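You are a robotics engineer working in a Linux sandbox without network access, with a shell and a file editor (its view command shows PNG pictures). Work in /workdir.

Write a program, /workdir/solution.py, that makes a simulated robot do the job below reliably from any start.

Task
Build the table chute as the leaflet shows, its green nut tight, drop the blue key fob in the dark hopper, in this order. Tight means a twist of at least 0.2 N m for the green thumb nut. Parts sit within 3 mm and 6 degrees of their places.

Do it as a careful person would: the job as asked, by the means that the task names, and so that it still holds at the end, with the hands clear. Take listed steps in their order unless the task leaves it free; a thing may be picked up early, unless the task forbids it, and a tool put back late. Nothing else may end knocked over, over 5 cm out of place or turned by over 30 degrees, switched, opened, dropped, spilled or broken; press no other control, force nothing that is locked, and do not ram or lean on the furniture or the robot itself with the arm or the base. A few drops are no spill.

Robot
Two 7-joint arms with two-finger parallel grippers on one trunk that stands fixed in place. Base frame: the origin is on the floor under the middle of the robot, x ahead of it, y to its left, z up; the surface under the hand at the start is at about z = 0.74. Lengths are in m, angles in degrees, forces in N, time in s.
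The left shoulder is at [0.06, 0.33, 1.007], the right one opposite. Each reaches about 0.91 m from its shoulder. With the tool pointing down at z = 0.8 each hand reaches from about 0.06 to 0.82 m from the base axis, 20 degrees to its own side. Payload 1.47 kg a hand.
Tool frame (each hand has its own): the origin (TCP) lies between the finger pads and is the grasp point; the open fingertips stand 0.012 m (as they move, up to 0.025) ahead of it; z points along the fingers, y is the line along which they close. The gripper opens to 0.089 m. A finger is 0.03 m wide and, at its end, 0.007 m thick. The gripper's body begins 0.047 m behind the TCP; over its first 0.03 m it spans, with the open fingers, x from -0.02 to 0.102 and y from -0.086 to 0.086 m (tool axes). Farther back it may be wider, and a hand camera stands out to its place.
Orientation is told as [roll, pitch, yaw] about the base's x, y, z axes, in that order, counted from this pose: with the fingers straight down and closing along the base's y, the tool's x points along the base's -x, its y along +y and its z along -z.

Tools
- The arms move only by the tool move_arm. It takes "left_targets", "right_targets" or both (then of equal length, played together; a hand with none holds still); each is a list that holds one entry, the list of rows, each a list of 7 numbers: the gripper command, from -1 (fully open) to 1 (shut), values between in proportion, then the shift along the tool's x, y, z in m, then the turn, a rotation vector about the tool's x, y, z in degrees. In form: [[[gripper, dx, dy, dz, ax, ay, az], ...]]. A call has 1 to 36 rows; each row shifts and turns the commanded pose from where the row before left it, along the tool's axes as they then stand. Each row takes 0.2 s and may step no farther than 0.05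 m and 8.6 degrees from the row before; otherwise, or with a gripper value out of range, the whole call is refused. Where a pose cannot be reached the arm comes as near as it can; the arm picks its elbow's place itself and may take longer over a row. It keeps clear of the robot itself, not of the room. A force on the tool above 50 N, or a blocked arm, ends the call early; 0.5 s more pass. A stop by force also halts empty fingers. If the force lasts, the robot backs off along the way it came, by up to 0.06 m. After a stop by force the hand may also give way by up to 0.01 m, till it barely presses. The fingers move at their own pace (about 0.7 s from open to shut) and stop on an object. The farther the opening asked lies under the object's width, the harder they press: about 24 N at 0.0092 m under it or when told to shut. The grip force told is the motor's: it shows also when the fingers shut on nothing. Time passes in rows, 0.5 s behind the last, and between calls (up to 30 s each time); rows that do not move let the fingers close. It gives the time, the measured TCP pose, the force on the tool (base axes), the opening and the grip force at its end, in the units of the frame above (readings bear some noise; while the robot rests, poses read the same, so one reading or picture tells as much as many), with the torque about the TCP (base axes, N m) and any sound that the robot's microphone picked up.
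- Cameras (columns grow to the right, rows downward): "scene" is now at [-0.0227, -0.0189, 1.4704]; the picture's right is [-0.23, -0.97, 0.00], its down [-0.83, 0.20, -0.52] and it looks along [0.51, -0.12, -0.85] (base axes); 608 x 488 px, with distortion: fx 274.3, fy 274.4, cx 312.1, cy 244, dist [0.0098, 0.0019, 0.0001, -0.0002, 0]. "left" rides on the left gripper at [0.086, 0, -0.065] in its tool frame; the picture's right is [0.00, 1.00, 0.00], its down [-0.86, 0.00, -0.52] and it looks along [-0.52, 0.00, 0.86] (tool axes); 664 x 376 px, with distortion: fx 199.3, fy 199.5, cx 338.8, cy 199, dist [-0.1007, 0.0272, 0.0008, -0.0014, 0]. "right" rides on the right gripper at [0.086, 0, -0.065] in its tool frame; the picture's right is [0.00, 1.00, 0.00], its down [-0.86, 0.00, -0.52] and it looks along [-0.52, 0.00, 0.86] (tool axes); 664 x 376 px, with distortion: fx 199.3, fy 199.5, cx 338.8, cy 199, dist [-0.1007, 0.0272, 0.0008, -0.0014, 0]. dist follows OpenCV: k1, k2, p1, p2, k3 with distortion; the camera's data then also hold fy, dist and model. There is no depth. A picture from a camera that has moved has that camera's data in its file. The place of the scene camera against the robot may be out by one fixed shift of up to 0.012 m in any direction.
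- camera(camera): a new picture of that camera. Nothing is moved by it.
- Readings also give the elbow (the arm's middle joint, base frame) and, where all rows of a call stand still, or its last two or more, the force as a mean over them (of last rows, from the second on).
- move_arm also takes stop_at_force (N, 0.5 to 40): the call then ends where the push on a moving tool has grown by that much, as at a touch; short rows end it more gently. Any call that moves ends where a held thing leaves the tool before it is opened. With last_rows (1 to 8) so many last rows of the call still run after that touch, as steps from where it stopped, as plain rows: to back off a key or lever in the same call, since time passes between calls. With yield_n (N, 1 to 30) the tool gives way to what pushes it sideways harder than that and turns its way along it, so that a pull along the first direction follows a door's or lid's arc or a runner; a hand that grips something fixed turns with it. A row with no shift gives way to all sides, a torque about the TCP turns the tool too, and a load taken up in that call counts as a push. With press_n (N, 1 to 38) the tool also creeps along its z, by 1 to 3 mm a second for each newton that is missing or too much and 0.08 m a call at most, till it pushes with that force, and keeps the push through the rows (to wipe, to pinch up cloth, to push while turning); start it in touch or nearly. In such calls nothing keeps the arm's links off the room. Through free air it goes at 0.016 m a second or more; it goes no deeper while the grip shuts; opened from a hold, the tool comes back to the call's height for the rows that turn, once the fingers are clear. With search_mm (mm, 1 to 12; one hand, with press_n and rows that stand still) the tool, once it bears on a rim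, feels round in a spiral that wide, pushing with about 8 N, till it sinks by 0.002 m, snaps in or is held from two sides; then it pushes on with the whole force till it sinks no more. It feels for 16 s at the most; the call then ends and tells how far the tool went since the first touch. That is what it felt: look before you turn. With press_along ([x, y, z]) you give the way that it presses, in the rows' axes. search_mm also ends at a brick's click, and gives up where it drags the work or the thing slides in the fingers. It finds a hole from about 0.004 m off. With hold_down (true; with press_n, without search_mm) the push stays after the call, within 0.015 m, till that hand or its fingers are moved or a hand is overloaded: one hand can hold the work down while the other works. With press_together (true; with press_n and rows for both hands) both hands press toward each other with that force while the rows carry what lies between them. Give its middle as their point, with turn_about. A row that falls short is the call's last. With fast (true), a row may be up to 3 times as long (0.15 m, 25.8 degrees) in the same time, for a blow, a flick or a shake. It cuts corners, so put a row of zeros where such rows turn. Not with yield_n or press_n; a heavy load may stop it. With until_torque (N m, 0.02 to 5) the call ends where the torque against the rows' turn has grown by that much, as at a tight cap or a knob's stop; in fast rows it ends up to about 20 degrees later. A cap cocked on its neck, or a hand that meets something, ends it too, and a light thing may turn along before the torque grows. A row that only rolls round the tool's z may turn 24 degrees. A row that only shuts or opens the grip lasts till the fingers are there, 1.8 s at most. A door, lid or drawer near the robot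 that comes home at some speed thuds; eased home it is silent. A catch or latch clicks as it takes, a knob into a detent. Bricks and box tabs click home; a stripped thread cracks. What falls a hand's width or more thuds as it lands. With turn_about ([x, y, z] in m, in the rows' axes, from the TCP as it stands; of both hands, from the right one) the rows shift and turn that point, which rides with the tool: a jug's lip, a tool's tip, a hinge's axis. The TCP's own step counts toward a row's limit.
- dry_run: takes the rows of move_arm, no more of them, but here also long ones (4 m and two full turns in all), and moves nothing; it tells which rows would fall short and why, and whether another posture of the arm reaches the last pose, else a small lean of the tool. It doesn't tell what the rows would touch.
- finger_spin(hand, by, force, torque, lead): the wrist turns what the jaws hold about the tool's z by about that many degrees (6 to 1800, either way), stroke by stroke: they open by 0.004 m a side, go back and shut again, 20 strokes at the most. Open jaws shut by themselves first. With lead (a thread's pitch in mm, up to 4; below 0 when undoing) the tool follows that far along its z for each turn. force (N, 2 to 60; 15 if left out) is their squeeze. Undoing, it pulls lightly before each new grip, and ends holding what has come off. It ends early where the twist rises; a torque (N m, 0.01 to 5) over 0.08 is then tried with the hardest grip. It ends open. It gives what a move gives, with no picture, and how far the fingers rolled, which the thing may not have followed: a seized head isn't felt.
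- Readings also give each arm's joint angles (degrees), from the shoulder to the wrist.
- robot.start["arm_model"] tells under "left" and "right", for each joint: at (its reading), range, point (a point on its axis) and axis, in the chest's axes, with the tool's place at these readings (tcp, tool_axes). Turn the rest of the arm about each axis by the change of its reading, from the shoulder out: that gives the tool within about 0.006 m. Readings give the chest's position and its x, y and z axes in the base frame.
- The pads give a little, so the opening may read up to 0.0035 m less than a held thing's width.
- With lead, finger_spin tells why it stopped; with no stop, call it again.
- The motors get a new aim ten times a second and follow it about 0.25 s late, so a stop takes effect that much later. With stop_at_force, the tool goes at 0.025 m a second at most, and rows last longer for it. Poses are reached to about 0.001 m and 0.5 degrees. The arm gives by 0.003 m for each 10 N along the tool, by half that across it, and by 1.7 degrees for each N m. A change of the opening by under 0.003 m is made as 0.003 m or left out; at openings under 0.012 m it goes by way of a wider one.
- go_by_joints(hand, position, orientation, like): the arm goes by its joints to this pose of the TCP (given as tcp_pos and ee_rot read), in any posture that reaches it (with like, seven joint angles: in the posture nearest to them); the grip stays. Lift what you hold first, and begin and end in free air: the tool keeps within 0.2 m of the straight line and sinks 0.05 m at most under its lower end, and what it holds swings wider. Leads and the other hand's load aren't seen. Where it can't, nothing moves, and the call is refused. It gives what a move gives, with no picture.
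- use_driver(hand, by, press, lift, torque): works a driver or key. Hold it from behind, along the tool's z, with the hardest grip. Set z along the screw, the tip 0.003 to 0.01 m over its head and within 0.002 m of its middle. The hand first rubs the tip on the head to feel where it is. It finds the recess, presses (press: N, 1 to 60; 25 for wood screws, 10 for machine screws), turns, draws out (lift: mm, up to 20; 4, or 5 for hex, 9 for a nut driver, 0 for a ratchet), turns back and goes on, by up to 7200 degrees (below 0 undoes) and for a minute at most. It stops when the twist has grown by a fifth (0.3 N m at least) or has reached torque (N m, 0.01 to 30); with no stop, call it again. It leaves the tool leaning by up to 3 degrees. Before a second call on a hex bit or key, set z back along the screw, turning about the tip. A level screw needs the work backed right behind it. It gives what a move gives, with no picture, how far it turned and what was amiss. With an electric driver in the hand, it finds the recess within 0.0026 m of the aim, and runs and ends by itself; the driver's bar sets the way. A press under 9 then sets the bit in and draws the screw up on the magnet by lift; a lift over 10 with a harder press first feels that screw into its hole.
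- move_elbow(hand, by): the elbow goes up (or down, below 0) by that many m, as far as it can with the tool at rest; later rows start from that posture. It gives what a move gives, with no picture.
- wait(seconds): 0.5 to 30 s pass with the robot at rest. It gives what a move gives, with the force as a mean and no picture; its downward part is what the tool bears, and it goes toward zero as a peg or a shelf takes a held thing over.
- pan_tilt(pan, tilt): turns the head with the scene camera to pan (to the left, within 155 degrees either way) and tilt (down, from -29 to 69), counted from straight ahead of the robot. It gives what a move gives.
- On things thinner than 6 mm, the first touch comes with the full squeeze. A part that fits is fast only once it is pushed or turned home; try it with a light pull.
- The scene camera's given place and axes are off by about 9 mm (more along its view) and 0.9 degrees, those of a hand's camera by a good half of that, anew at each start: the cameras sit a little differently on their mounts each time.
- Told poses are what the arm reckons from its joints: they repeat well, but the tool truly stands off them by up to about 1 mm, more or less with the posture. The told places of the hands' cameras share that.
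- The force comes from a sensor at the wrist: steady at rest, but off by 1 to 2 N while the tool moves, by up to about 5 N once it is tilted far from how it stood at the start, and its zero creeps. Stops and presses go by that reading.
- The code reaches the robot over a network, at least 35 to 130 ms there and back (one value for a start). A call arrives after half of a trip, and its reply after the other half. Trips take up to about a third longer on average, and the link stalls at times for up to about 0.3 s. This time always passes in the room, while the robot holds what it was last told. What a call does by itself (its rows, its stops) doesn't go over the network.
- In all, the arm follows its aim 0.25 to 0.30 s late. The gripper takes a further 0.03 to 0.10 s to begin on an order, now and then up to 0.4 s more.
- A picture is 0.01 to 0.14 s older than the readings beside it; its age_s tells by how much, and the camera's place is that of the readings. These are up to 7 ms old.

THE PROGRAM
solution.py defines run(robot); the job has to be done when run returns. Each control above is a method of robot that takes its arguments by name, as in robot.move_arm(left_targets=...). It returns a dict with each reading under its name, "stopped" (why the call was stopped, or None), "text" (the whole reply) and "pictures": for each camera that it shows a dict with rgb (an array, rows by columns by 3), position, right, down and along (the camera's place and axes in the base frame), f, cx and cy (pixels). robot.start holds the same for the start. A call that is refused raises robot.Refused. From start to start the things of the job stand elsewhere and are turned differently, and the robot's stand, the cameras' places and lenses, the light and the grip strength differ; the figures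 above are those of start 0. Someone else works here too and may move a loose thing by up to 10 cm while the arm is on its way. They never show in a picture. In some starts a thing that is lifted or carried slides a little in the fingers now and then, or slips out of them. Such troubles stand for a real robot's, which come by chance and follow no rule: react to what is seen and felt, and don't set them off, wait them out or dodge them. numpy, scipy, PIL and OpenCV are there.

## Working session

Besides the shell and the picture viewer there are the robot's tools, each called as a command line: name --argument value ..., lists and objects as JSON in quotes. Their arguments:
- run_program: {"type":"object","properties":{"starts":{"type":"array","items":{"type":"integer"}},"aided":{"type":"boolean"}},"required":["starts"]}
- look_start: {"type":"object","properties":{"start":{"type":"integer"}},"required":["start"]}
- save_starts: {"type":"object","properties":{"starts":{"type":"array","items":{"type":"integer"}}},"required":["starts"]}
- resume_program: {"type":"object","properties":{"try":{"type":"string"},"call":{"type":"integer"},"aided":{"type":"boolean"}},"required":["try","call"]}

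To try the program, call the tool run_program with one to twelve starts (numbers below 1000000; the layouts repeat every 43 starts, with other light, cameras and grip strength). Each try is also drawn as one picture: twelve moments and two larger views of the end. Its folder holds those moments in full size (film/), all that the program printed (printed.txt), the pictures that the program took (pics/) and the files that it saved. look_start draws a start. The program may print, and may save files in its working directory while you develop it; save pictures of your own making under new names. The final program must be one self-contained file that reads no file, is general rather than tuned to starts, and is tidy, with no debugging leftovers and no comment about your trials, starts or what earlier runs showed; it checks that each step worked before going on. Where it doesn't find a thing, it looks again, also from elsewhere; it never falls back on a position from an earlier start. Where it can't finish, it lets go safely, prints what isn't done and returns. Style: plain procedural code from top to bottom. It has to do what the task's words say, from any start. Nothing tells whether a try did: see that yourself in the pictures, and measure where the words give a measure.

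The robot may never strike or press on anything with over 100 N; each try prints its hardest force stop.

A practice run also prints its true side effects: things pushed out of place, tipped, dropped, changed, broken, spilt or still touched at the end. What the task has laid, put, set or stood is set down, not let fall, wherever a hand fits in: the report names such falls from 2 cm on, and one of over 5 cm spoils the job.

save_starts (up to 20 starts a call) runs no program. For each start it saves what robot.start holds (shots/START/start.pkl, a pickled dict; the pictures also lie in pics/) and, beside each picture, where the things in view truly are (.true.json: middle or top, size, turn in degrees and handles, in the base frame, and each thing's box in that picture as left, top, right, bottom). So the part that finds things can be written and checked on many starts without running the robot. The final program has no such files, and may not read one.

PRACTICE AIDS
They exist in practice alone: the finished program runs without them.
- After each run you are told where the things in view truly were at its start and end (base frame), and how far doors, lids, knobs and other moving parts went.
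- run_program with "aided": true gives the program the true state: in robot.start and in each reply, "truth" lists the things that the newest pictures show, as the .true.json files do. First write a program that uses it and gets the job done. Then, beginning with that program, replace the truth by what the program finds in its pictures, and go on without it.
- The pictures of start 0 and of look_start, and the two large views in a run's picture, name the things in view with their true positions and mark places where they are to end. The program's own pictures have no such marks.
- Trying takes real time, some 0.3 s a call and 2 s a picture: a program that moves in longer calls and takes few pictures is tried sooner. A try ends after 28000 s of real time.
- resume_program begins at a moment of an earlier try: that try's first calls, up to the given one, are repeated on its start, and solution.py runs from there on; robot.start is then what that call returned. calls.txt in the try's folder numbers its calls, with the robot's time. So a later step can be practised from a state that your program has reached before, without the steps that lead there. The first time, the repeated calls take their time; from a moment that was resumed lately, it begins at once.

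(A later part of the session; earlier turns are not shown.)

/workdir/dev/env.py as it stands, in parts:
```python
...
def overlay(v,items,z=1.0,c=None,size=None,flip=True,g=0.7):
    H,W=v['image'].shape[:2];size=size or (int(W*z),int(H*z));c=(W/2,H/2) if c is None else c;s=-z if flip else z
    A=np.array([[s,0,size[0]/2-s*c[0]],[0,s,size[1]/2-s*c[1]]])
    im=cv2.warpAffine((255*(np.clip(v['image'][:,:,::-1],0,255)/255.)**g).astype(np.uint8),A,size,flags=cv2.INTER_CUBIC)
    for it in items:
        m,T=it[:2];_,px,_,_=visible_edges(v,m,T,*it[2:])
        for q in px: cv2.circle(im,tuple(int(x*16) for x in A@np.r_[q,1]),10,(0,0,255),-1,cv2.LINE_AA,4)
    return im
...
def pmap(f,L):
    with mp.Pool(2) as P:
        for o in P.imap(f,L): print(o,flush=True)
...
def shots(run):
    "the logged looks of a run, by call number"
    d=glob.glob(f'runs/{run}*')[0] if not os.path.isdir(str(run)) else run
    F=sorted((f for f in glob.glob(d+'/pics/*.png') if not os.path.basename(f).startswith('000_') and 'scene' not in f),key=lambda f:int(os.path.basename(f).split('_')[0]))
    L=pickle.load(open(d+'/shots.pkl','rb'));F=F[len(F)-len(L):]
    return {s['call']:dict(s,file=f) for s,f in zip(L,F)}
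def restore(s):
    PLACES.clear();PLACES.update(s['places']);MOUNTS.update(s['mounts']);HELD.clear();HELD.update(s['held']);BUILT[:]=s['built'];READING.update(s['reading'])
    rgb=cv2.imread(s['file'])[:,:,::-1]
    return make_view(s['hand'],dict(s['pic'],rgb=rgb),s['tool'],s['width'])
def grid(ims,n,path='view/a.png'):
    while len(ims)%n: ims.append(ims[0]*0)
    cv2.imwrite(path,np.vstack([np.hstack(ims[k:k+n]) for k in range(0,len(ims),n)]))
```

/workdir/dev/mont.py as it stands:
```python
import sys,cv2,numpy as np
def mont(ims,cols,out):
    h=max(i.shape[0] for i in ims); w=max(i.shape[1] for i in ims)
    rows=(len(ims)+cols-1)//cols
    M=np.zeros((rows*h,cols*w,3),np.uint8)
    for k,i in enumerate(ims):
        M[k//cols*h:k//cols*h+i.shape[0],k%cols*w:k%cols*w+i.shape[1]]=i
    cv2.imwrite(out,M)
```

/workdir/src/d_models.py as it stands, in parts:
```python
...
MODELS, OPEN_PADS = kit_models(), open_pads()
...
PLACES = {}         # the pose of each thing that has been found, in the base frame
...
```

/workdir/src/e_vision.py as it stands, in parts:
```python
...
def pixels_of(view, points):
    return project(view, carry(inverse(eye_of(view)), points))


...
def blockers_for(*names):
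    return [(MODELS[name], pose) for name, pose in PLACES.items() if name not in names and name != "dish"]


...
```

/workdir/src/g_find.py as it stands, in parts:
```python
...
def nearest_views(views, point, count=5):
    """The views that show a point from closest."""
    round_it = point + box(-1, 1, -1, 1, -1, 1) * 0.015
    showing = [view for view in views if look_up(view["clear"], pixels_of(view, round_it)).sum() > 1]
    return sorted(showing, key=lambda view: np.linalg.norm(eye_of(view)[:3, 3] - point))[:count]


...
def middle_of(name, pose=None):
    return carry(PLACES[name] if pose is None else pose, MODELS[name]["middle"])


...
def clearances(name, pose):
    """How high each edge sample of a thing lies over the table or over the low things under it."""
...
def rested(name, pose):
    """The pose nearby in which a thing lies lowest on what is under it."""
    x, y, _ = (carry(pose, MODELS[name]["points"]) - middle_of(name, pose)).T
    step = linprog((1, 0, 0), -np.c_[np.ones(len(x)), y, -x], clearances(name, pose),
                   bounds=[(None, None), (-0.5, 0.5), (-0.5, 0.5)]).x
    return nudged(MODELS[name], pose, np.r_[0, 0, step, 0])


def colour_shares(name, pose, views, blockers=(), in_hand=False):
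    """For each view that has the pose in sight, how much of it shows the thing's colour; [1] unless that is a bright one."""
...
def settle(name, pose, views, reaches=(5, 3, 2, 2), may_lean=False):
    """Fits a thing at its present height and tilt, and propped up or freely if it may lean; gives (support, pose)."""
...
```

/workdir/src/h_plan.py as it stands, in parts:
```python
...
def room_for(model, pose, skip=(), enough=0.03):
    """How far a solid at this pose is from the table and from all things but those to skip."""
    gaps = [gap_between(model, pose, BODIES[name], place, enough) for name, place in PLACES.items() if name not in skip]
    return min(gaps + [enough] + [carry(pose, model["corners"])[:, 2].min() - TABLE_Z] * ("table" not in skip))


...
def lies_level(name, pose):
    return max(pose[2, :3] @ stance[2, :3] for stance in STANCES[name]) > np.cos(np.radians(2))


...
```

```bash
cd /workdir; ls runs | tail -15; d=$(ls -d runs/023*67*); echo $d; grep -v '^\s*[0-9]* *[0-9.]* *\.move\|\.go_by' $d/dev.txt | cut -c1-220 | sed -n '1,30p;150,330p'; cat src/i_route.py
```

```text
022_start64
022_start65
022_start66
023_start67
023_start68
023_start69
023_start70
023_start71
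023_start72
023_start73
023_start74
023_start75
023_start76
023_start77
023_start78
runs/023_start67
   1    4.3    = park True  
   4    6.4    .look left 
   6    8.9    .look left 
   8   11.2    .look left 
  10   13.7    .look left 
  11   16.1    = park True  
  14   23.7    .look right 
  16   26.2    .look right 
  18   28.4    .look right 
  20   31.0    .look right 
  20   31.0      = follow True  dish[ 0.  -0.1  0.  -0.  -0.  -0. ] sup 0.78 
  20   31.0      = follow True  guard[-0.1  0.  -0.   0.   0.   0.1] sup 0.85 
  20   31.0    = find_the_rest None [] cpu47
  23   67.6    .look right 
  25   70.3    .look right 
  27   73.0    .look right 
  29   75.7    .look right 
  30   78.9    = park True  
  35   87.1    .look left 
  37   90.5    .look left 
  39   93.2    .look left 
  41   95.9    .look left 
  41   95.9      = follow True  dish[ 0.5 -0.   0.   0.  -0.  -0. ] sup 0.71 
  41   95.9      = follow True  guard[ 0.2 -0.1 -1.  -0.3 -0.7  0.1] sup 0.82 
  41   95.9    = find_the_rest None [] cpu4
  41   95.9  = take_stock None plate [440.  -65.9] -0.09 missing [] cpu66
  41   95.9  = next_move <short pillar left c1.1 w20 tilt 0/0 cam 48/90 open 40/40>  cpu3
  41   95.9  take  <short pillar left c1.1 w20 tilt 0/0 cam 48/90 open 40/40>
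  46  113.0    .look left 
  46  113.0    = follow True  short pillar[-0.5  0.5 -0.   0.  -0.   0.3] sup 0.82 
 231  446.9    .look right 
 231  446.9    = follow True  sign[-0.1  0.3 -0.   0.  -0.  -0.3] sup 0.84 
 235  454.4  = take held  
 235  454.4  put  <sign right c12.7 w60 tilt 50/50 cam -90/-90 open 80/80> TABLE [265.1 -25.7 740. ]
 241  463.1    .look right held err [0.3 0.2 0. ] yaw 1.0 tilt 0
 241  463.1    = has_slid False  held[-0.5 -0.3 -0.   0.   0.  -0. ] 
 246  472.2  = put again  
 246  472.2    = in_the_way None  
 246  472.2  = next_move <nut right c44.0 w27 tilt 0/35 cam -146/-0 open 47/47> TABLE [300.3 -85.7 751.1]  cpu30
 246  472.2  take  <nut right c44.0 w27 tilt 0/35 cam -146/-0 open 47/47> TABLE [300.3 -85.7 751.1]
 251  509.4    .look right 
 251  509.4    = follow False  sup 0.38 
 251  509.4  = take lost  
 251  509.4  search_for  nut
 254  516.6      .look right 
 256  519.2      .look right 
 258  521.6      .look right 
 260  524.1      .look right 
 260  524.1      = follow True  fob[-0.3 -1.4 -0.   0.  -0.  -0.6] sup 0.71 
 260  524.1      = find_again False  
 260  524.1    = search_near False true [ 466. -402.  747.] tilt 0 cpu1
 263  531.0    .look right 
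 265  533.6    .look right 
 267  535.9    .look right 
 269  538.5    .look right 
 270  540.9    = park True  
 273  545.8    .look left 
 275  548.3    .look left 
 277  550.6    .look left 
 279  553.2    .look left 
 279  553.2    = find_again False  cpu1
 280  556.5      = park True  
 283  563.5      .look right 
 285  566.1      .look right 
 287  568.5      .look right 
 289  571.1      .look right 
 289  571.1      = follow True  sign[-0.9  0.2 -0.  -0.  -0.   1. ] sup 0.67 
 289  571.1      = find_again False  
 289  571.1    = search_near False true [ 466. -402.  747.] tilt 0 
 292  578.6    .look right 
 294  581.8    .look right 
 296  584.3    .look right 
 298  586.8    .look right 
 301  593.1    .look right 
 303  595.6    .look right 
 305  598.1    .look right 
 307  600.5    .look right 
 308  602.0    = park True  
 311  605.6    .look left 
 313  608.8    .look left 
 315  611.3    .look left 
 317  613.7    .look left 
 321  618.4    .look left 
 323  620.8    .look left 
 325  623.3    .look left 
 327  625.7    .look left 
 327  625.7    = find_again False  cpu2
 328  629.3      = park True  
 331  634.9      .look right 
 333  637.5      .look right 
 335  639.9      .look right 
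 337  642.5      .look right 
 337  642.5      = follow True  sign[ 0.2  0.2 -0.  -0.  -0.   0.1] sup 0.66 
 337  642.5      = find_again False  
 337  642.5    = search_near False true [ 466. -402.  747.] tilt 0 
 340  649.9    .look right 
 342  652.6    .look right 
 344  655.2    .look right 
 346  657.7    .look right 
 349  664.5    .look right 
 351  667.1    .look right 
 353  669.8    .look right 
 355  672.3    .look right 
 358  679.0    .look right 
 360  681.6    .look right 
 362  684.2    .look right 
 364  686.8    .look right 
 365  688.5    = park True  
 368  691.4    .look left 
 370  694.0    .look left 
 372  696.5    .look left 
 374  699.1    .look left 
 378  705.1    .look left 
 380  707.7    .look left 
 384  714.0    .look left 
 386  716.6    .look left 
 390  719.7    .look left 
 392  722.3    .look left 
 394  724.9    .look left 
 396  727.5    .look left 
 396  727.5    = find_again False  cpu2
 397  731.3      = park True  
 400  737.5      .look right 
 402  740.2      .look right 
 404  742.6      .look right 
 406  745.2      .look right 
 406  745.2      = follow True  sign[ 0.  -0.1 -0.  -0.  -0.  -0.1] sup 0.71 
 406  745.2      = find_again False  
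 406  745.2    = search_near False true [ 466. -402.  747.] tilt 0 
 406  745.2  = search_for False  cpu14
 407  748.3  = park True  
# ---------------------------------------------------------------- routes through free air

MARGIN = 0.02


def held_pose(tool):
    return tool @ inverse(HELD["hold"])


def room_at(hand, tool, joints):
    """How far the arm, its hand and what it holds are from the table and all things."""
    solids = [(hand_model(width_of(hand)), tool)] + ([(BODIES[HELD["name"]], held_pose(tool))] if HELD else [])
    return min([room_for(model, pose, enough=MARGIN) for model, pose in solids] + [forearm_room(hand, joints)])


def ladder(hand, tool, joints):
    """Poses that lead up and away from a pose step by step, each with its joint angles."""
    rungs, room = [(tool, joints)], room_at(hand, tool, joints)
    while len(rungs) < 11 and tool[2, 3] < 1.22:
        inward = unit((ARMS[hand]["shoulder"] - tool[:3, 3]) * (1, 1, 0))
        aside, options = np.cross(UP, inward), []
        for rank, way in enumerate((UP, -tool[:3, 2], UP + inward, UP - inward, inward, aside, -aside, -inward)):
            step = 0.04 * unit(way)
            posture = best_posture(ARMS[hand], shift(*step) @ tool, joints)[0]
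            if posture is not None and np.abs(posture - joints).max() < 45:
                rooms = [room_at(hand, shift(*step * share) @ tool, posture) for share in (0.3, 0.65, 1)]
                options.append((min(*rooms, room + MM, 0.008) - rank * 0.1 * MM, rooms[-1], step, posture))
                if min(rooms) >= min(room, 0.008):
                    break
        least, reached, step, posture = max(options, key=lambda entry: entry[0], default=(-np.inf,) * 4)
        if least < min(room - MM, 0.003):
            break
        tool, joints, room = shift(*step) @ tool, posture, reached
        rungs.append((tool, joints))
    return rungs


def swing_is_clear(hand, start, end, leeway):
    """Whether the arm keeps its margin on the way between two postures, and the tool its leeway from the straight line."""
    path = np.linspace(start, end, int(np.abs(end - start).max() / 2.5) + 2)
    tools = arm_poses(ARMS[hand], path)[0]
    places = tools[:, :3, 3]
    line = np.linspace(places[0], places[-1], 30)
    if (places[:, 2].min() < min(places[0, 2], places[-1, 2]) - leeway
            or np.linalg.norm(places[:, None] - line, axis=2).min(axis=1).max() > 0.13 + leeway):
        return False
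    coarse_first = sorted(range(len(path)), key=lambda k: (k not in (0, len(path) - 1), k % 5))
    return all(room_at(hand, tools[k], path[k]) >= MARGIN for k in coarse_first)


def swings_between(hand, start, end, detour, leeway):
    """Clear swings from one posture to another as (pose, joints), straight or by way of a high pose; else None."""
    arm = ARMS[hand]
    last = (arm_poses(arm, end)[0][0], end)
    if not detour:
        return [last] if swing_is_clear(hand, start, end, leeway) else None
    halfway = (start + end) / 2
    for height in (1.1, 1.2, 1.28):
        tool = arm_poses(arm, halfway)[0][0]
        tool = within_reach(hand, raised(tool, max(height - tool[2, 3], 0)))
        joints = best_posture(arm, tool, halfway)[0]
        if joints is not None and swing_is_clear(hand, start, joints, leeway) and swing_is_clear(hand, joints, end, leeway):
            return [(tool, joints), last]
    return None


def within_reach(hand, tool):
    """The pose, drawn level toward the middle of the arm's reach till the arm gets there with ease."""
    for _ in range(40):
        if best_posture(ARMS[hand], tool)[1] < 5:
            break
        tool = shift(*0.02 * unit(np.array([0.4, SIDE[hand] * 0.3, tool[2, 3]]) - tool[:3, 3])) @ tool
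    return tool


def route_to(hand, target):
    """The lowest clear route as (poses to climb through, swings, poses to sink through), or None."""
    joints = best_posture(ARMS[hand], target)[0]
    if joints is None or room_at(hand, target, joints) < -0.003:
        return None
    out, back = ladder(hand, tool_of(hand), joints_of(hand)), ladder(hand, target, joints)
    free_out, free_back = ([k for k, rung in enumerate(rungs) if room_at(hand, *rung) >= MARGIN] for rungs in (out, back))
    pairs = sorted(((i, j) for i in free_out for j in free_back), key=lambda pair: pair[0] ** 2 + pair[1] ** 2)
    for detour, leeway in ((False, 0.04), (True, 0.04), (False, 0.25), (True, 0.25)):
        for i, j in pairs[::-1][:12] if detour else pairs:
            swings = swings_between(hand, out[i][1], back[j][1], detour, leeway)
            if swings:
                return ([pose for pose, _ in out[1:i + 1]], swings[:-1] + [back[j]], [pose for pose, _ in back[:j][::-1]])
    return None


def travel(robot, hand, target):
    """Brings the tool to the target through free air; tells whether it got there unstopped."""
    distance, angle = apart(tool_of(hand), target)
    if distance < 0.012 and angle < 8:
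        return glide(robot, hand, target, stop_at_force=6)
    route = route_to(hand, target)
    if route is None:
        return False
    climb, swings, sink = route
    return (glide(robot, hand, *climb) and all(swing(robot, hand, *stage) for stage in swings)
            and glide(robot, hand, *sink[:-1]) and glide(robot, hand, *sink[-1:], stop_at_force=6))


def park(robot, hand):
    """Puts a hand up and aside, turned as it needs the least motion."""
    spots = [fingers_down(0.27, SIDE[hand] * 0.55, 1.13, yaw) for yaw in range(0, 360, 30)]
    spots.sort(key=lambda spot: best_posture(ARMS[hand], spot, joints_of(hand))[1])
    return any(travel(robot, hand, spot) for spot in spots[:3])


def use(robot, hand):
    """Makes this hand the busy one; tells whether the other is out of its way."""
    if BUSY["hand"] != hand and park(robot, BUSY["hand"]):
        BUSY["hand"] = hand
    return BUSY["hand"] == hand


# ---------------------------------------------------------------- looking round

SURVEYS = (((0.225,), 1.08, 0.10, 0), ((0.12, 0.36), 1.0, 0.07, 40), ((0.08, 0.25, 0.42), 0.95, 0.04, 20))


def nearest_hand(spot):
    return min(HANDS, key=lambda hand: np.linalg.norm(ARMS[hand]["shoulder"] - spot))


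def look_round(robot, hand, spot, height, back, twist=0):
    """Views of a spot on the table from four sides."""
    views = []
    if use(robot, hand):
        set_grip(robot, hand, OPEN)
        bearing = np.degrees(np.arctan2(*(spot - ARMS[hand]["shoulder"])[1::-1])) + twist
        turns = (50, 135, 225, 310) if SIDE[hand] * joints_of(hand)[6] < 0 else (310, 225, 135, 50)
        for degrees in turns:
            tool = fingers_down(*spot[:2], height, bearing + SIDE[hand] * degrees) @ shift(x=back)
            while room_for(hand_model(OPEN), within_reach(hand, tool)) < MARGIN and tool[2, 3] < 1.15:
                tool = raised(tool, 0.03)
            if travel(robot, hand, within_reach(hand, tool)):
                views.append(look(robot, hand))
    return views


def survey(robot, distances, height, back, twist):
    """Views of the whole table, each half by the hand on its side, at these distances from the plate's middle."""
    views = []
    for hand in sorted(HANDS, key=lambda hand: hand != BUSY["hand"]):
        for distance in distances:
            spot = carry(PLACES["plate"], np.array([0.03, 0.075 + SIDE[hand] * distance, 0]))
            views += look_round(robot, hand, spot, height, back, twist)
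    return views
```

```bash
cd /workdir; cat > dev/t25.py <<'E'
exec(open('dev/env.py').read())
S=shots('023_start67')
calls=sorted(S)
s=S[46];restore(s)
for n,p in PLACES.items(): print(n,(middle_of(n)*1000).round(),p[2,:3].round(2))
V=[restore(S[c]) for c in calls if c<=41]
restore(s)
p=PLACES['nut']
print(settle('nut',p,V)[0],colour_shares('nut',p,nearest_views(V,middle_of('nut'))),colour_shares('nut',p,nearest_views(V,middle_of('nut')),blockers_for('nut')))
ims=[]
for v in nearest_views(V,middle_of('nut'),6):
    c=pixels_of(v,middle_of('nut')[None])[0]
    ims.append(overlay(v,[(MODELS['nut'],p)],z=5,c=c,size=(400,400)))
grid(ims,3)
print('guard clear',clearances('guard',PLACES['guard']).min(), lies_level('guard',PLACES['guard']))
E
python3 dev/t25.py; cat src/e_vision.py
```

```text
plate [452.  17. 862.] [-0. -0.  1.]
leaflet [748. -96. 878.] [-0. -0.  1.]
print board [ 298. -284.  751.] [-0.  0.  1.]
fob [ 300. -207.  755.] [-0.  0.  1.]
sign [ 297. -352.  763.] [-0.  0.  1.]
pillar board [492. 379. 751.] [ 0. -0.  1.]
tall pillar [498. 439. 818.] [-0.  0.  1.]
medium pillar [491. 380. 797.] [-0.  0.  1.]
guard [ 474. -400.  751.] [-0.01 -1.   -0.03]
nut [ 294. -370.  760.] [-1.  0.  0.]
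hopper [ 419. -259.  762.] [-0.  0.  1.]
high section [589. 238. 781.] [-0. -0.  1.]
medium section [321. 319. 778.] [-0. -0.  1.]
low section [284. 200. 774.] [-0. -0.  1.]
dish [440. -66. 797.] [0. 0. 1.]
short pillar [722. 358. 773.] [ 0. -0.  1.]
0.45235540410608693 [np.float32(0.50134367), np.float32(0.45254514), np.float32(0.27626356), np.float32(0.3076723), np.float32(0.56866395)] [np.float32(0.32247812), np.float32(0.2730501), np.float32(0.0), np.float32(0.0), np.float32(0.37444097)]
guard clear -0.0014142936887503038 False
# ---------------------------------------------------------------- pictures

def make_view(hand, picture, tool, width):
    """A picture of a hand camera, with the hand's pose and opening (mm) when it was taken."""
    u, _, vt = np.linalg.svd(np.stack([picture["right"], picture["down"], picture["along"]], axis=1))
    image = cv2.GaussianBlur(np.asarray(picture["rgb"], np.float32), (0, 0), 0.7)
    view = {"hand": hand, "image": image, "told": pose_of(picture["position"], u @ vt), "tool": tool, "width": width,
            "lens": (picture["f"], picture.get("fy", picture["f"]), picture["cx"], picture["cy"]),
            "dist": np.array(picture.get("dist", np.zeros(5)), float), "maps": {}}
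    view["clear"] = clear_of_hand(view)
    return view


def eye_of(view):
    return view["told"] @ MOUNTS[view["hand"]]


def project(view, points):
    """Pixels for points in the camera's frame; those behind it land far outside the picture."""
    fx, fy, cx, cy = view["lens"]
    k1, k2, p1, p2, _ = view["dist"]
    depth = np.maximum(points[..., 2], 1e-3)
    x, y = points[..., 0] / depth, points[..., 1] / depth
    r2 = np.minimum(x * x + y * y, 6.0)
    scale = 1 + k1 * r2 + k2 * r2 * r2
    return np.stack([fx * (x * scale + 2 * p1 * x * y + p2 * (r2 + 2 * x * x)) + cx,
                     fy * (y * scale + p1 * (r2 + 2 * y * y) + 2 * p2 * x * y) + cy], axis=-1)


def pixels_of(view, points):
    return project(view, carry(inverse(eye_of(view)), points))


def look_up(table, pixels):
    """The values of a per-pixel table at these pixels; its border stands for all that lies outside."""
    column = np.clip(pixels[..., 0] + 0.5, 0, table.shape[1] - 1).astype(int)
    row = np.clip(pixels[..., 1] + 0.5, 0, table.shape[0] - 1).astype(int)
    return table[row, column]


def clear_of_hand(view):
    """1 where the picture shows neither its own rim nor its own hand, with room for an uncertain mount."""
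    clear = np.zeros(view["image"].shape[:2], np.uint8)
    clear[5:-5, 5:-5] = 1
    hand = hand_model(view["width"])
    points = carry(inverse(eye_of(view)) @ view["tool"], hand["corners"])
    for piece in np.split(points, hand["cuts"])[:8]:
        outline = cv2.convexHull(project(view, piece[piece[:, 2] > 0.01]).astype(np.int32))
        cv2.fillConvexPoly(clear, outline, 0)
        cv2.polylines(clear, [outline], True, 0, 10)
    clear[int(view["lens"][3] + 0.62 * view["lens"][1]):] = 0
    return clear


def edge_field(view, blur):
    """The picture's edges as a field of (cos, sin) of twice their direction, strong ones counting about 1."""
    if blur not in view["maps"]:
        dx, dy = (cv2.Sobel(view["image"], -1, *order, scale=1 / 8) for order in ((1, 0), (0, 1)))
        field = np.dstack([np.mean(dx * dx - dy * dy, axis=2), np.mean(2 * dx * dy, axis=2)])
        power = np.linalg.norm(field, axis=2, keepdims=True)
        field /= np.sqrt(power) * (np.sqrt(power) + 8) + 8
        view["maps"][blur] = cv2.GaussianBlur(field * view["clear"][..., None], (0, 0), blur)
    return view["maps"][blur]


def colour_map(view, colour):
    """How much each pixel has the named colour (0 to 1), judged against the table's own colour."""
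    if "table" not in view["maps"]:
        around = carry(PLACES["plate"], np.mgrid[-0.18:0.2:0.01, -0.4:0.65:0.01, 0:1].reshape(3, -1).T)
        pixels = pixels_of(view, around)
        samples = look_up(view["image"], pixels)[look_up(view["clear"], pixels) > 0]
        samples = samples if len(samples) > 50 else view["image"].reshape(-1, 3)
        light = samples.sum(axis=1)
        table = np.median(samples[light >= np.median(light)], axis=0)
        red, green, blue = np.moveaxis(np.log((view["image"] + 8) / (table + 8)), 2, 0)
        bright, tint = (red + green + blue) / 3, blue - red
        marks = {"dark": np.minimum((-0.85 - bright) / 0.25, np.minimum(tint - 0.04, 0.55 - tint) / 0.08),
                 "grey": np.minimum((bright + 1.1) / 0.2, np.minimum(tint - 0.14, 0.6 - tint) / 0.08),
                 "orange": (red - green - 0.3) / 0.15,
                 "green": np.minimum(green - red - 0.35, green - blue + 0.1) / 0.15,
                 "blue": np.minimum(tint - 0.7, blue - green - 0.3) / 0.15,
                 "table": np.minimum((0.13 - np.abs(tint) - np.abs(green - red)) / 0.05, (bright + 1.0) / 0.2)}
        view["maps"].update({name: np.clip(mark + 0.5, 0, 1) for name, mark in marks.items()})
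    return view["maps"][colour]


# ---------------------------------------------------------------- fitting models to edges

def visible_edges(view, model, pose, blockers=(), in_hand=False):
    """Edge samples in view: their indices, pixels, normals in the picture, and which are outlines."""
    eye = eye_of(view)
    to_camera = inverse(eye) @ pose
    index, outline = edges_seen(model, inverse(to_camera)[:3, 3])
    points = carry(to_camera, model["points"][index])
    pixels = project(view, points)
    if in_hand:
        height, width = view["clear"].shape
        keep = (np.abs(pixels - (width / 2, height / 2)) < (width / 2 - 5, height / 2 - 5)).all(axis=1)
    else:
        keep = look_up(view["clear"], pixels) > 0
    keep &= points[:, 2] > 0.02
    for other, other_pose in blockers:
        to_other = inverse(other_pose)
        lens, targets = carry(to_other, eye[:3, 3]), carry(to_other @ eye, points)
        sight, offset = unit(targets - lens), other["middle"] - lens
        test = keep & (offset @ offset - (sight @ offset) ** 2 < other["radius"] ** 2)
        if test.any():
            keep[test] = ~hidden_by(other, lens, targets[test])
    index, points, pixels = index[keep], points[keep], pixels[keep]
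    along = unit(project(view, points + 1e-4 * model["along"][index] @ to_camera[:3, :3].T) - pixels)
    return index, pixels, along[:, ::-1] * (-1, 1), outline[keep]


def find_edges(view, pixels, normals, outline, reach):
    """For each sample, how far along its normal the picture's edge lies, and a weight (0: none there).

    A sample looks no farther than half way to the model's next edge, and inner edges that lie too
    close to another to be told apart are left out; these get the weight -1.
    """
    along = normals[:, ::-1] * (1, -1)
    across = normals @ pixels.T - np.sum(normals * pixels, axis=1, keepdims=True)
    beside = along @ pixels.T - np.sum(along * pixels, axis=1, keepdims=True)
    parallel = (np.abs(beside) < 2) & (np.abs(normals @ normals.T) > 0.9)
    before = np.where(parallel & (across < -0.35), across, -99).max(axis=1)
    behind = np.where(parallel & (across > 0.35), across, 99).min(axis=1)
    steps = np.arange(-reach - 1.5, reach + 1.6, 0.5)
    profile = 0
    for side in (-1, 0, 1):
        spots = ((pixels + side * along)[:, None] + steps[:, None] * normals[:, None]).astype(np.float32)
        profile = profile + cv2.remap(view["image"], spots[..., 0], spots[..., 1], cv2.INTER_CUBIC,
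                                      borderMode=cv2.BORDER_REPLICATE) / 3
    slope = np.sqrt(np.mean((profile[:, 2:] - profile[:, :-2]) ** 2, axis=2))
    steps, here = steps[2:-2], slope[:, 1:-1]
    peak = (here >= slope[:, :-2]) & (here > slope[:, 2:]) & (here > 2.0)
    peak &= steps > np.where(outline & (before > -2.5), -99, before / 2)[:, None]
    peak &= steps < np.where(outline & (behind < 2.5), 99, behind / 2)[:, None]
    merit = np.where(peak, np.sqrt(here) * np.exp(-0.5 * (steps / (0.6 * reach)) ** 2), 0)
    rows, best = np.arange(len(pixels)), merit.argmax(axis=1)
    a, b, c = slope[rows, best], slope[rows, best + 1], slope[rows, best + 2]
    offsets = steps[best] + 0.25 * (a - c) / np.minimum(a - 2 * b + c, -1e-6)
    weights = np.where(merit.max(axis=1) > 0, b / (b + 8), 0)
    return np.where(weights > 0, offsets, 0), np.where(outline | (np.minimum(-before, behind) > 2.2), weights, -1)


def edge_equations(view, model, pose, reach, blockers=(), in_hand=False):
    """Offsets (pixels), weights, and how the offsets answer to a step of the thing and of the camera."""
    index, pixels, normals, outline = visible_edges(view, model, pose, blockers, in_hand)
    if len(index) < 4:
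        return np.zeros(0), np.zeros(0), np.zeros((0, 6)), np.zeros((0, 6))
    offsets, weights = find_edges(view, pixels, normals, outline, reach)
    eye = eye_of(view)
    points = carry(inverse(eye) @ pose, model["points"][index])
    pull = np.stack([np.sum((project(view, points + 1e-5 * axis) - pixels) * normals, axis=1) / 1e-5
                     for axis in np.eye(3)], axis=1)
    base_pull, lever = pull @ eye[:3, :3].T, (model["points"][index] - model["middle"]) @ pose[:3, :3].T
    keep = weights >= 0
    return (offsets[keep], weights[keep], np.c_[base_pull, np.cross(lever, base_pull)][keep],
            -np.c_[pull, np.cross(points, pull)][keep])


def nudged(model, pose, step):
    """The pose after a step in base axes, turning about the thing's middle."""
    middle = carry(pose, model["middle"])
    return shift(*middle) @ from_step(step) @ shift(*-middle) @ pose


def robust_step(offsets, weights, slopes, stiffness, drift, reach):
    """The least-squares step that discounts stray edges; stiffness pulls the drift so far back to zero."""
    step = np.zeros(slopes.shape[1])
    for scale in (1.0, 0.5, 0.35, 0.35):
        trust = weights / (1 + ((offsets - slopes @ step) / (scale * reach)) ** 2) ** 2
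        step = np.linalg.solve(slopes.T @ (slopes * trust[:, None]) + stiffness,
                               slopes.T @ (trust * offsets) - stiffness @ drift)
    return step


def stiffness_of(millimetres, degrees, axes=np.eye(3), lever=np.zeros(3)):
    """The prior of a fit, from the play along and about three axes at a point that far from the thing's middle."""
    frame = np.kron(np.eye(2), axes.T)
    frame[:3, 3:] = axes.T @ np.cross(np.eye(3), lever).T
    return frame.T @ np.diag(1 / np.r_[np.array(millimetres) * MM, np.radians(degrees)] ** 2) @ frame


STANDING = stiffness_of((20, 20, 0.01), (0.005, 0.005, 20))
ROUND = stiffness_of((20, 20, 0.01), (0.005, 0.005, 0.005))
LOOSE = stiffness_of((20, 20, 8), (8, 8, 20))


def blockers_for(*names):
    return [(MODELS[name], pose) for name, pose in PLACES.items() if name not in names and name != "dish"]


def fit(model, pose, views, stiffness, blockers=(), reaches=(4, 3, 2, 2), in_hand=False):
    """The pose nearby that lays the model's edges on those in the views."""
    drift = np.zeros(6)
    for reach in reaches:
        parts = [edge_equations(view, model, pose, reach, blockers, in_hand) for view in views]
        offsets, weights, slopes = (np.concatenate([part[k] for part in parts]) for k in range(3))
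        step = robust_step(offsets, weights, slopes, stiffness, drift, reach)
        pose, drift = nudged(model, pose, step), drift + step
    return pose


def support(model, pose, views, blockers=(), in_hand=False):
    """How well the views bear the pose out (0 to 1); few edge samples count for little."""
    parts = [edge_equations(view, model, pose, 2, blockers, in_hand) for view in views]
    offsets, weights = (np.concatenate([part[k] for part in parts]) for k in range(2))
    agreed = np.minimum(weights / 0.5, 1) * np.exp(-0.5 * (offsets / 0.8) ** 2)
    return agreed.sum() / max(len(agreed), 30 if in_hand else 80)


def sweep(model, poses, views, span, stride, blockers=(), blur=1.5, samples=110):
    """Slides each pose over a square of the table; gives (score, pose) of each one's best place, best first."""
    shifts = np.mgrid[-span:span + 1e-6:stride, -span:span + 1e-6:stride, 0:1].reshape(3, -1).T
    found = []
    for pose in poses:
        total, count = np.zeros(len(shifts)), 20
        for view in views:
            index, _, normals, _ = visible_edges(view, model, pose, blockers)
            some = slice(None, None, len(index) // samples + 1)
            index, normals = index[some], normals[some]
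            to_camera = inverse(eye_of(view))
            points = carry(to_camera @ pose, model["points"][index]) + (shifts @ to_camera[:3, :3].T)[:, None]
            field = look_up(edge_field(view, blur), project(view, points.astype(np.float32)))
            total += field[..., 0] @ (normals[:, 0] ** 2 - normals[:, 1] ** 2) + field[..., 1] @ (2 * normals.prod(axis=1))
            count += len(index)
        best = np.argmax(total)
        found.append((total[best] / count, shift(*shifts[best]) @ pose))
    return sorted(found, key=lambda entry: -entry[0])
```

View /workdir/view/a.png

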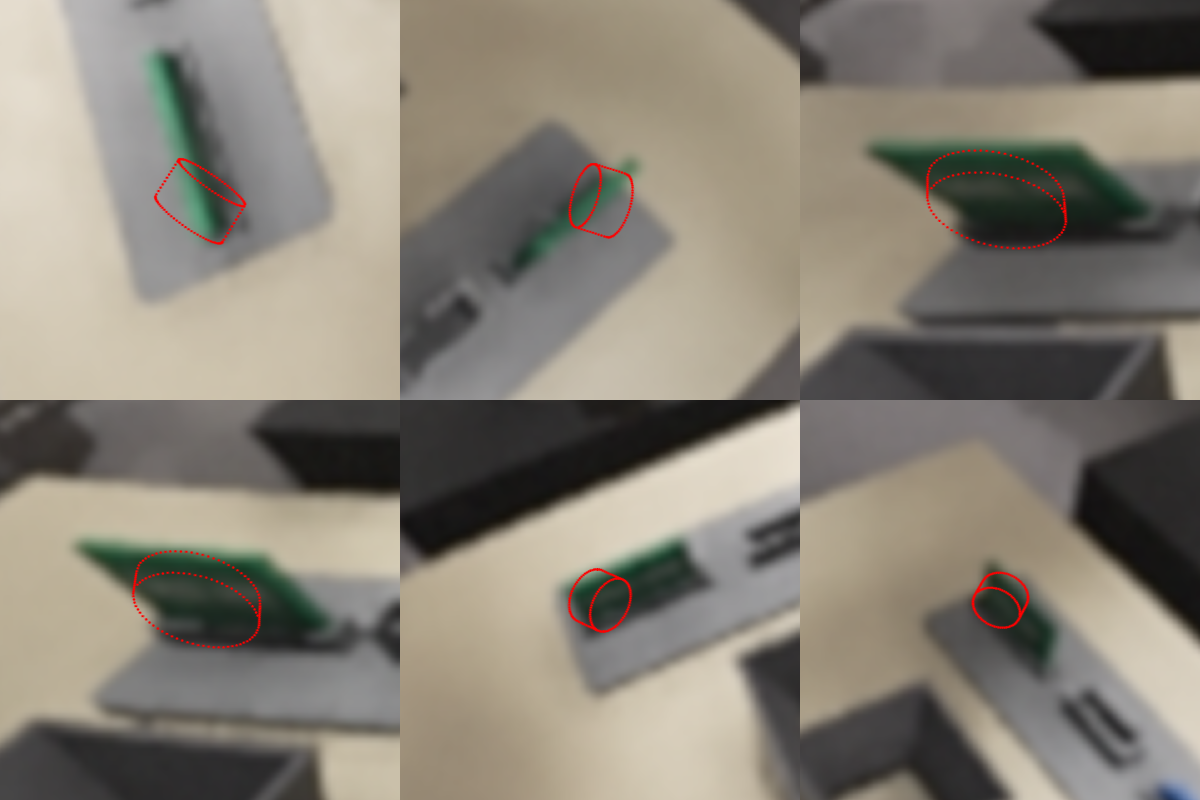

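```bash
cd /workdir; cat > dev/t25.py <<'E'
exec(open('dev/env.py').read())
def one(d):
    S=shots(d)
    calls=sorted(S)
    first=next(c for c in calls if 'short pillar' in S[c]['places'] and 'leaflet' in S[c]['places'] and c>41)
    V=[restore(S[c]) for c in calls if c<first][:16]
    restore(S[first])
    o=d[5:]
    for n in ('nut','fob','sign','guard'):
        if n in PLACES:
            p=PLACES[n];W=nearest_views(V,middle_of(n))
            o+=' | %s s%.2f c%.2f/%.2f r%.1f'%(n,settle(n,p,V)[0],max(colour_shares(n,p,W)),max(colour_shares(n,p,W,blockers_for(n))),1000*room_for(MODELS[n],p,[n,'leaflet','dish','table']))
    PLACES.pop('nut',None)
    o+=' drop %.1f'%(1000*(middle_of('guard')[2]-middle_of('guard',rested('guard',PLACES['guard']))[2]))
    return o
pmap(one,sorted(glob.glob('runs/02[123]_start*')))
E
python3 dev/t25.py 2>&1 | tail -50
```

```text
021_start43 | nut s0.82 c1.00/1.00 r30.0 | fob s0.54 c0.89/1.00 r-0.0 | sign s0.63 c0.85/0.96 r-0.0 | guard s0.72 c1.00/1.00 r12.8 drop 1.7
021_start44 | nut s0.86 c1.00/1.00 r23.6 | fob s0.62 c0.91/1.00 r-0.0 | sign s0.63 c0.77/0.95 r-0.0 | guard s0.76 c1.00/1.00 r-0.7 drop 1.8
021_start45 | nut s0.86 c1.00/1.00 r30.0 | fob s0.66 c0.94/0.96 r0.0 | sign s0.52 c0.74/0.93 r-0.0 | guard s0.60 c1.00/1.00 r10.5 drop 0.8
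021_start46 | nut s0.76 c1.00/1.00 r30.0 | fob s0.63 c1.00/1.00 r-0.0 | sign s0.65 c1.00/1.00 r-0.0 | guard s0.68 c1.00/1.00 r-0.3 drop 4.0
021_start47 | nut s0.89 c1.00/1.00 r30.0 | fob s0.54 c1.00/1.00 r-0.0 | sign s0.51 c0.95/0.95 r-0.0 | guard s0.72 c1.00/1.00 r30.0 drop 3.0
021_start48 | nut s0.73 c1.00/1.00 r30.0 | fob s0.59 c0.75/1.00 r-0.0 | sign s0.67 c0.86/0.96 r-0.0 | guard s0.76 c1.00/1.00 r30.0 drop 2.3
021_start49 | nut s0.87 c1.00/1.00 r30.0 | fob s0.50 c0.72/1.00 r-0.0 | sign s0.63 c0.95/0.95 r-0.0 | guard s0.71 c1.00/1.00 r28.8 drop 0.0
021_start50 | nut s0.87 c1.00/1.00 r30.0 | fob s0.67 c0.74/1.00 r-0.0 | sign s0.62 c0.94/1.00 r-0.0 | guard s0.85 c1.00/1.00 r30.0 drop 1.5
021_start51 | nut s0.90 c1.00/1.00 r30.0 | fob s0.53 c0.76/1.00 r-0.0 | sign s0.72 c0.84/0.96 r-0.0 | guard s0.74 c1.00/1.00 r-1.1 drop 1.2
021_start52 | nut s0.85 c1.00/1.00 r30.0 | fob s0.53 c0.71/0.99 r-0.0 | sign s0.54 c0.80/0.99 r-0.0 | guard s0.64 c1.00/1.00 r-1.7 drop 0.1
021_start53 | nut s0.79 c1.00/1.00 r30.0 | fob s0.63 c1.00/1.00 r-0.0 | sign s0.69 c0.99/1.00 r-0.0 | guard s0.62 c1.00/1.00 r-0.1 drop 2.1
021_start54 | nut s0.87 c1.00/1.00 r30.0 | fob s0.67 c0.94/0.97 r-0.0 | sign s0.72 c1.00/1.00 r-0.0 | guard s0.63 c1.00/1.00 r-1.4 drop 1.4
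022_start55 | nut s0.84 c1.00/1.00 r30.0 | fob s0.61 c0.93/0.93 r-0.0 | sign s0.64 c0.91/0.91 r-0.0 | guard s0.82 c1.00/1.00 r30.0 drop 2.1
022_start56 | nut s0.75 c0.99/0.99 r30.0 | fob s0.51 c0.97/1.00 r-0.3 | sign s0.60 c0.78/0.93 r-0.0 | guard s0.68 c1.00/1.00 r16.7 drop 3.1
022_start57 | nut s0.80 c1.00/1.00 r30.0 | fob s0.61 c1.00/1.00 r-0.0 | sign s0.66 c1.00/1.00 r-0.0 | guard s0.77 c1.00/1.00 r30.0 drop 2.3
022_start58 | nut s0.91 c1.00/1.00 r30.0 | fob s0.63 c1.00/0.99 r-0.3 | sign s0.60 c0.95/1.00 r-0.0 | guard s0.75 c1.00/1.00 r30.0 drop 0.9
022_start59 | nut s0.73 c1.00/1.00 r17.7 | fob s0.60 c1.00/1.00 r-0.0 | sign s0.64 c1.00/1.00 r-0.0 | guard s0.76 c1.00/1.00 r30.0 drop 2.1
022_start60 | nut s0.67 c1.00/1.00 r30.0 | fob s0.55 c0.90/0.99 r-0.0 | sign s0.65 c0.86/0.95 r-0.0 | guard s0.57 c1.00/1.00 r2.7 drop 5.3
022_start61 | nut s0.84 c1.00/1.00 r30.0 | fob s0.55 c1.00/1.00 r-0.0 | sign s0.61 c0.95/1.00 r-0.0 | guard s0.74 c1.00/1.00 r30.0 drop 1.8
022_start62 | nut s0.80 c1.00/1.00 r27.3 | fob s0.60 c0.82/1.00 r-0.0 | sign s0.63 c0.74/1.00 r-0.0 | guard s0.71 c1.00/1.00 r18.1 drop 1.4
022_start63 | nut s0.79 c1.00/1.00 r30.0 | fob s0.54 c0.93/0.98 r-0.1 | sign s0.57 c0.97/0.96 r-0.0 | guard s0.51 c1.00/1.00 r-3.0 drop 0.0
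022_start64 | nut s0.79 c1.00/1.00 r17.6 | fob s0.58 c0.97/0.99 r-0.3 | sign s0.68 c0.95/1.00 r-0.2 | guard s0.79 c1.00/1.00 r30.0 drop 1.3
022_start65 | nut s0.87 c1.00/1.00 r30.0 | fob s0.61 c0.99/0.99 r-0.5 | sign s0.60 c0.94/0.98 r-0.0 | guard s0.64 c1.00/1.00 r30.0 drop -6.3
022_start66 | nut s0.94 c1.00/1.00 r30.0 | fob s0.57 c0.76/1.00 r-0.0 | sign s0.63 c0.80/0.93 r-0.0 | guard s0.75 c1.00/1.00 r-0.7 drop 2.1
023_start67 | nut s0.45 c0.57/0.37 r-6.0 | fob s0.53 c0.99/0.99 r-0.2 | sign s0.72 c0.97/0.99 r-2.3 | guard s0.82 c1.00/1.00 r30.0 drop 8.4
023_start68 | nut s0.87 c1.00/1.00 r30.0 | fob s0.57 c1.00/1.00 r-0.0 | sign s0.60 c0.98/1.00 r0.0 | guard s0.68 c1.00/1.00 r-0.9 drop 1.1
023_start69 | nut s0.81 c1.00/1.00 r30.0 | fob s0.59 c0.72/0.97 r-0.0 | sign s0.62 c0.85/0.93 r-0.0 | guard s0.63 c1.00/1.00 r25.2 drop -0.1
023_start70 | nut s0.80 c1.00/1.00 r30.0 | fob s0.51 c0.90/0.94 r-0.0 | sign s0.60 c0.78/0.98 r-0.0 | guard s0.65 c1.00/1.00 r0.2 drop 2.3
023_start71 | nut s0.80 c1.00/1.00 r30.0 | fob s0.65 c0.86/1.00 r-0.0 | sign s0.68 c0.82/0.99 r-0.0 | guard s0.75 c1.00/1.00 r13.6 drop 2.0
023_start72 | nut s0.73 c1.00/1.00 r30.0 | fob s0.66 c0.74/1.00 r-0.0 | sign s0.54 c0.77/0.95 r0.0 | guard s0.64 c1.00/1.00 r30.0 drop 0.0
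023_start73 | nut s0.76 c1.00/1.00 r30.0 | fob s0.53 c1.00/1.00 r-0.0 | sign s0.57 c0.97/0.97 r-0.0 | guard s0.75 c1.00/1.00 r0.1 drop 0.3
023_start74 | nut s0.80 c1.00/1.00 r30.0 | fob s0.64 c0.92/0.97 r-0.2 | sign s0.75 c1.00/1.00 r-0.0 | guard s0.52 c1.00/1.00 r3.4 drop 4.9
023_start75 | nut s0.90 c1.00/1.00 r30.0 | fob s0.62 c0.99/1.00 r-0.1 | sign s0.62 c0.97/0.98 r-0.0 | guard s0.60 c1.00/1.00 r16.9 drop 1.5
023_start76 | nut s0.90 c1.00/1.00 r24.5 | fob s0.65 c1.00/1.00 r-0.0 | sign s0.64 c0.89/0.93 r-0.0 | guard s0.78 c1.00/1.00 r29.8 drop 1.8
023_start77 | nut s0.88 c1.00/1.00 r30.0 | fob s0.55 c0.72/1.00 r-0.0 | sign s0.65 c0.78/0.92 r-0.0 | guard s0.71 c1.00/1.00 r22.0 drop 1.7
023_start78 | nut s0.82 c1.00/1.00 r30.0 | fob s0.52 c0.99/0.98 r-0.0 | sign s0.63 c0.70/0.89 r-0.0 | guard s0.56 c1.00/1.00 r0.7 drop 3.9
```

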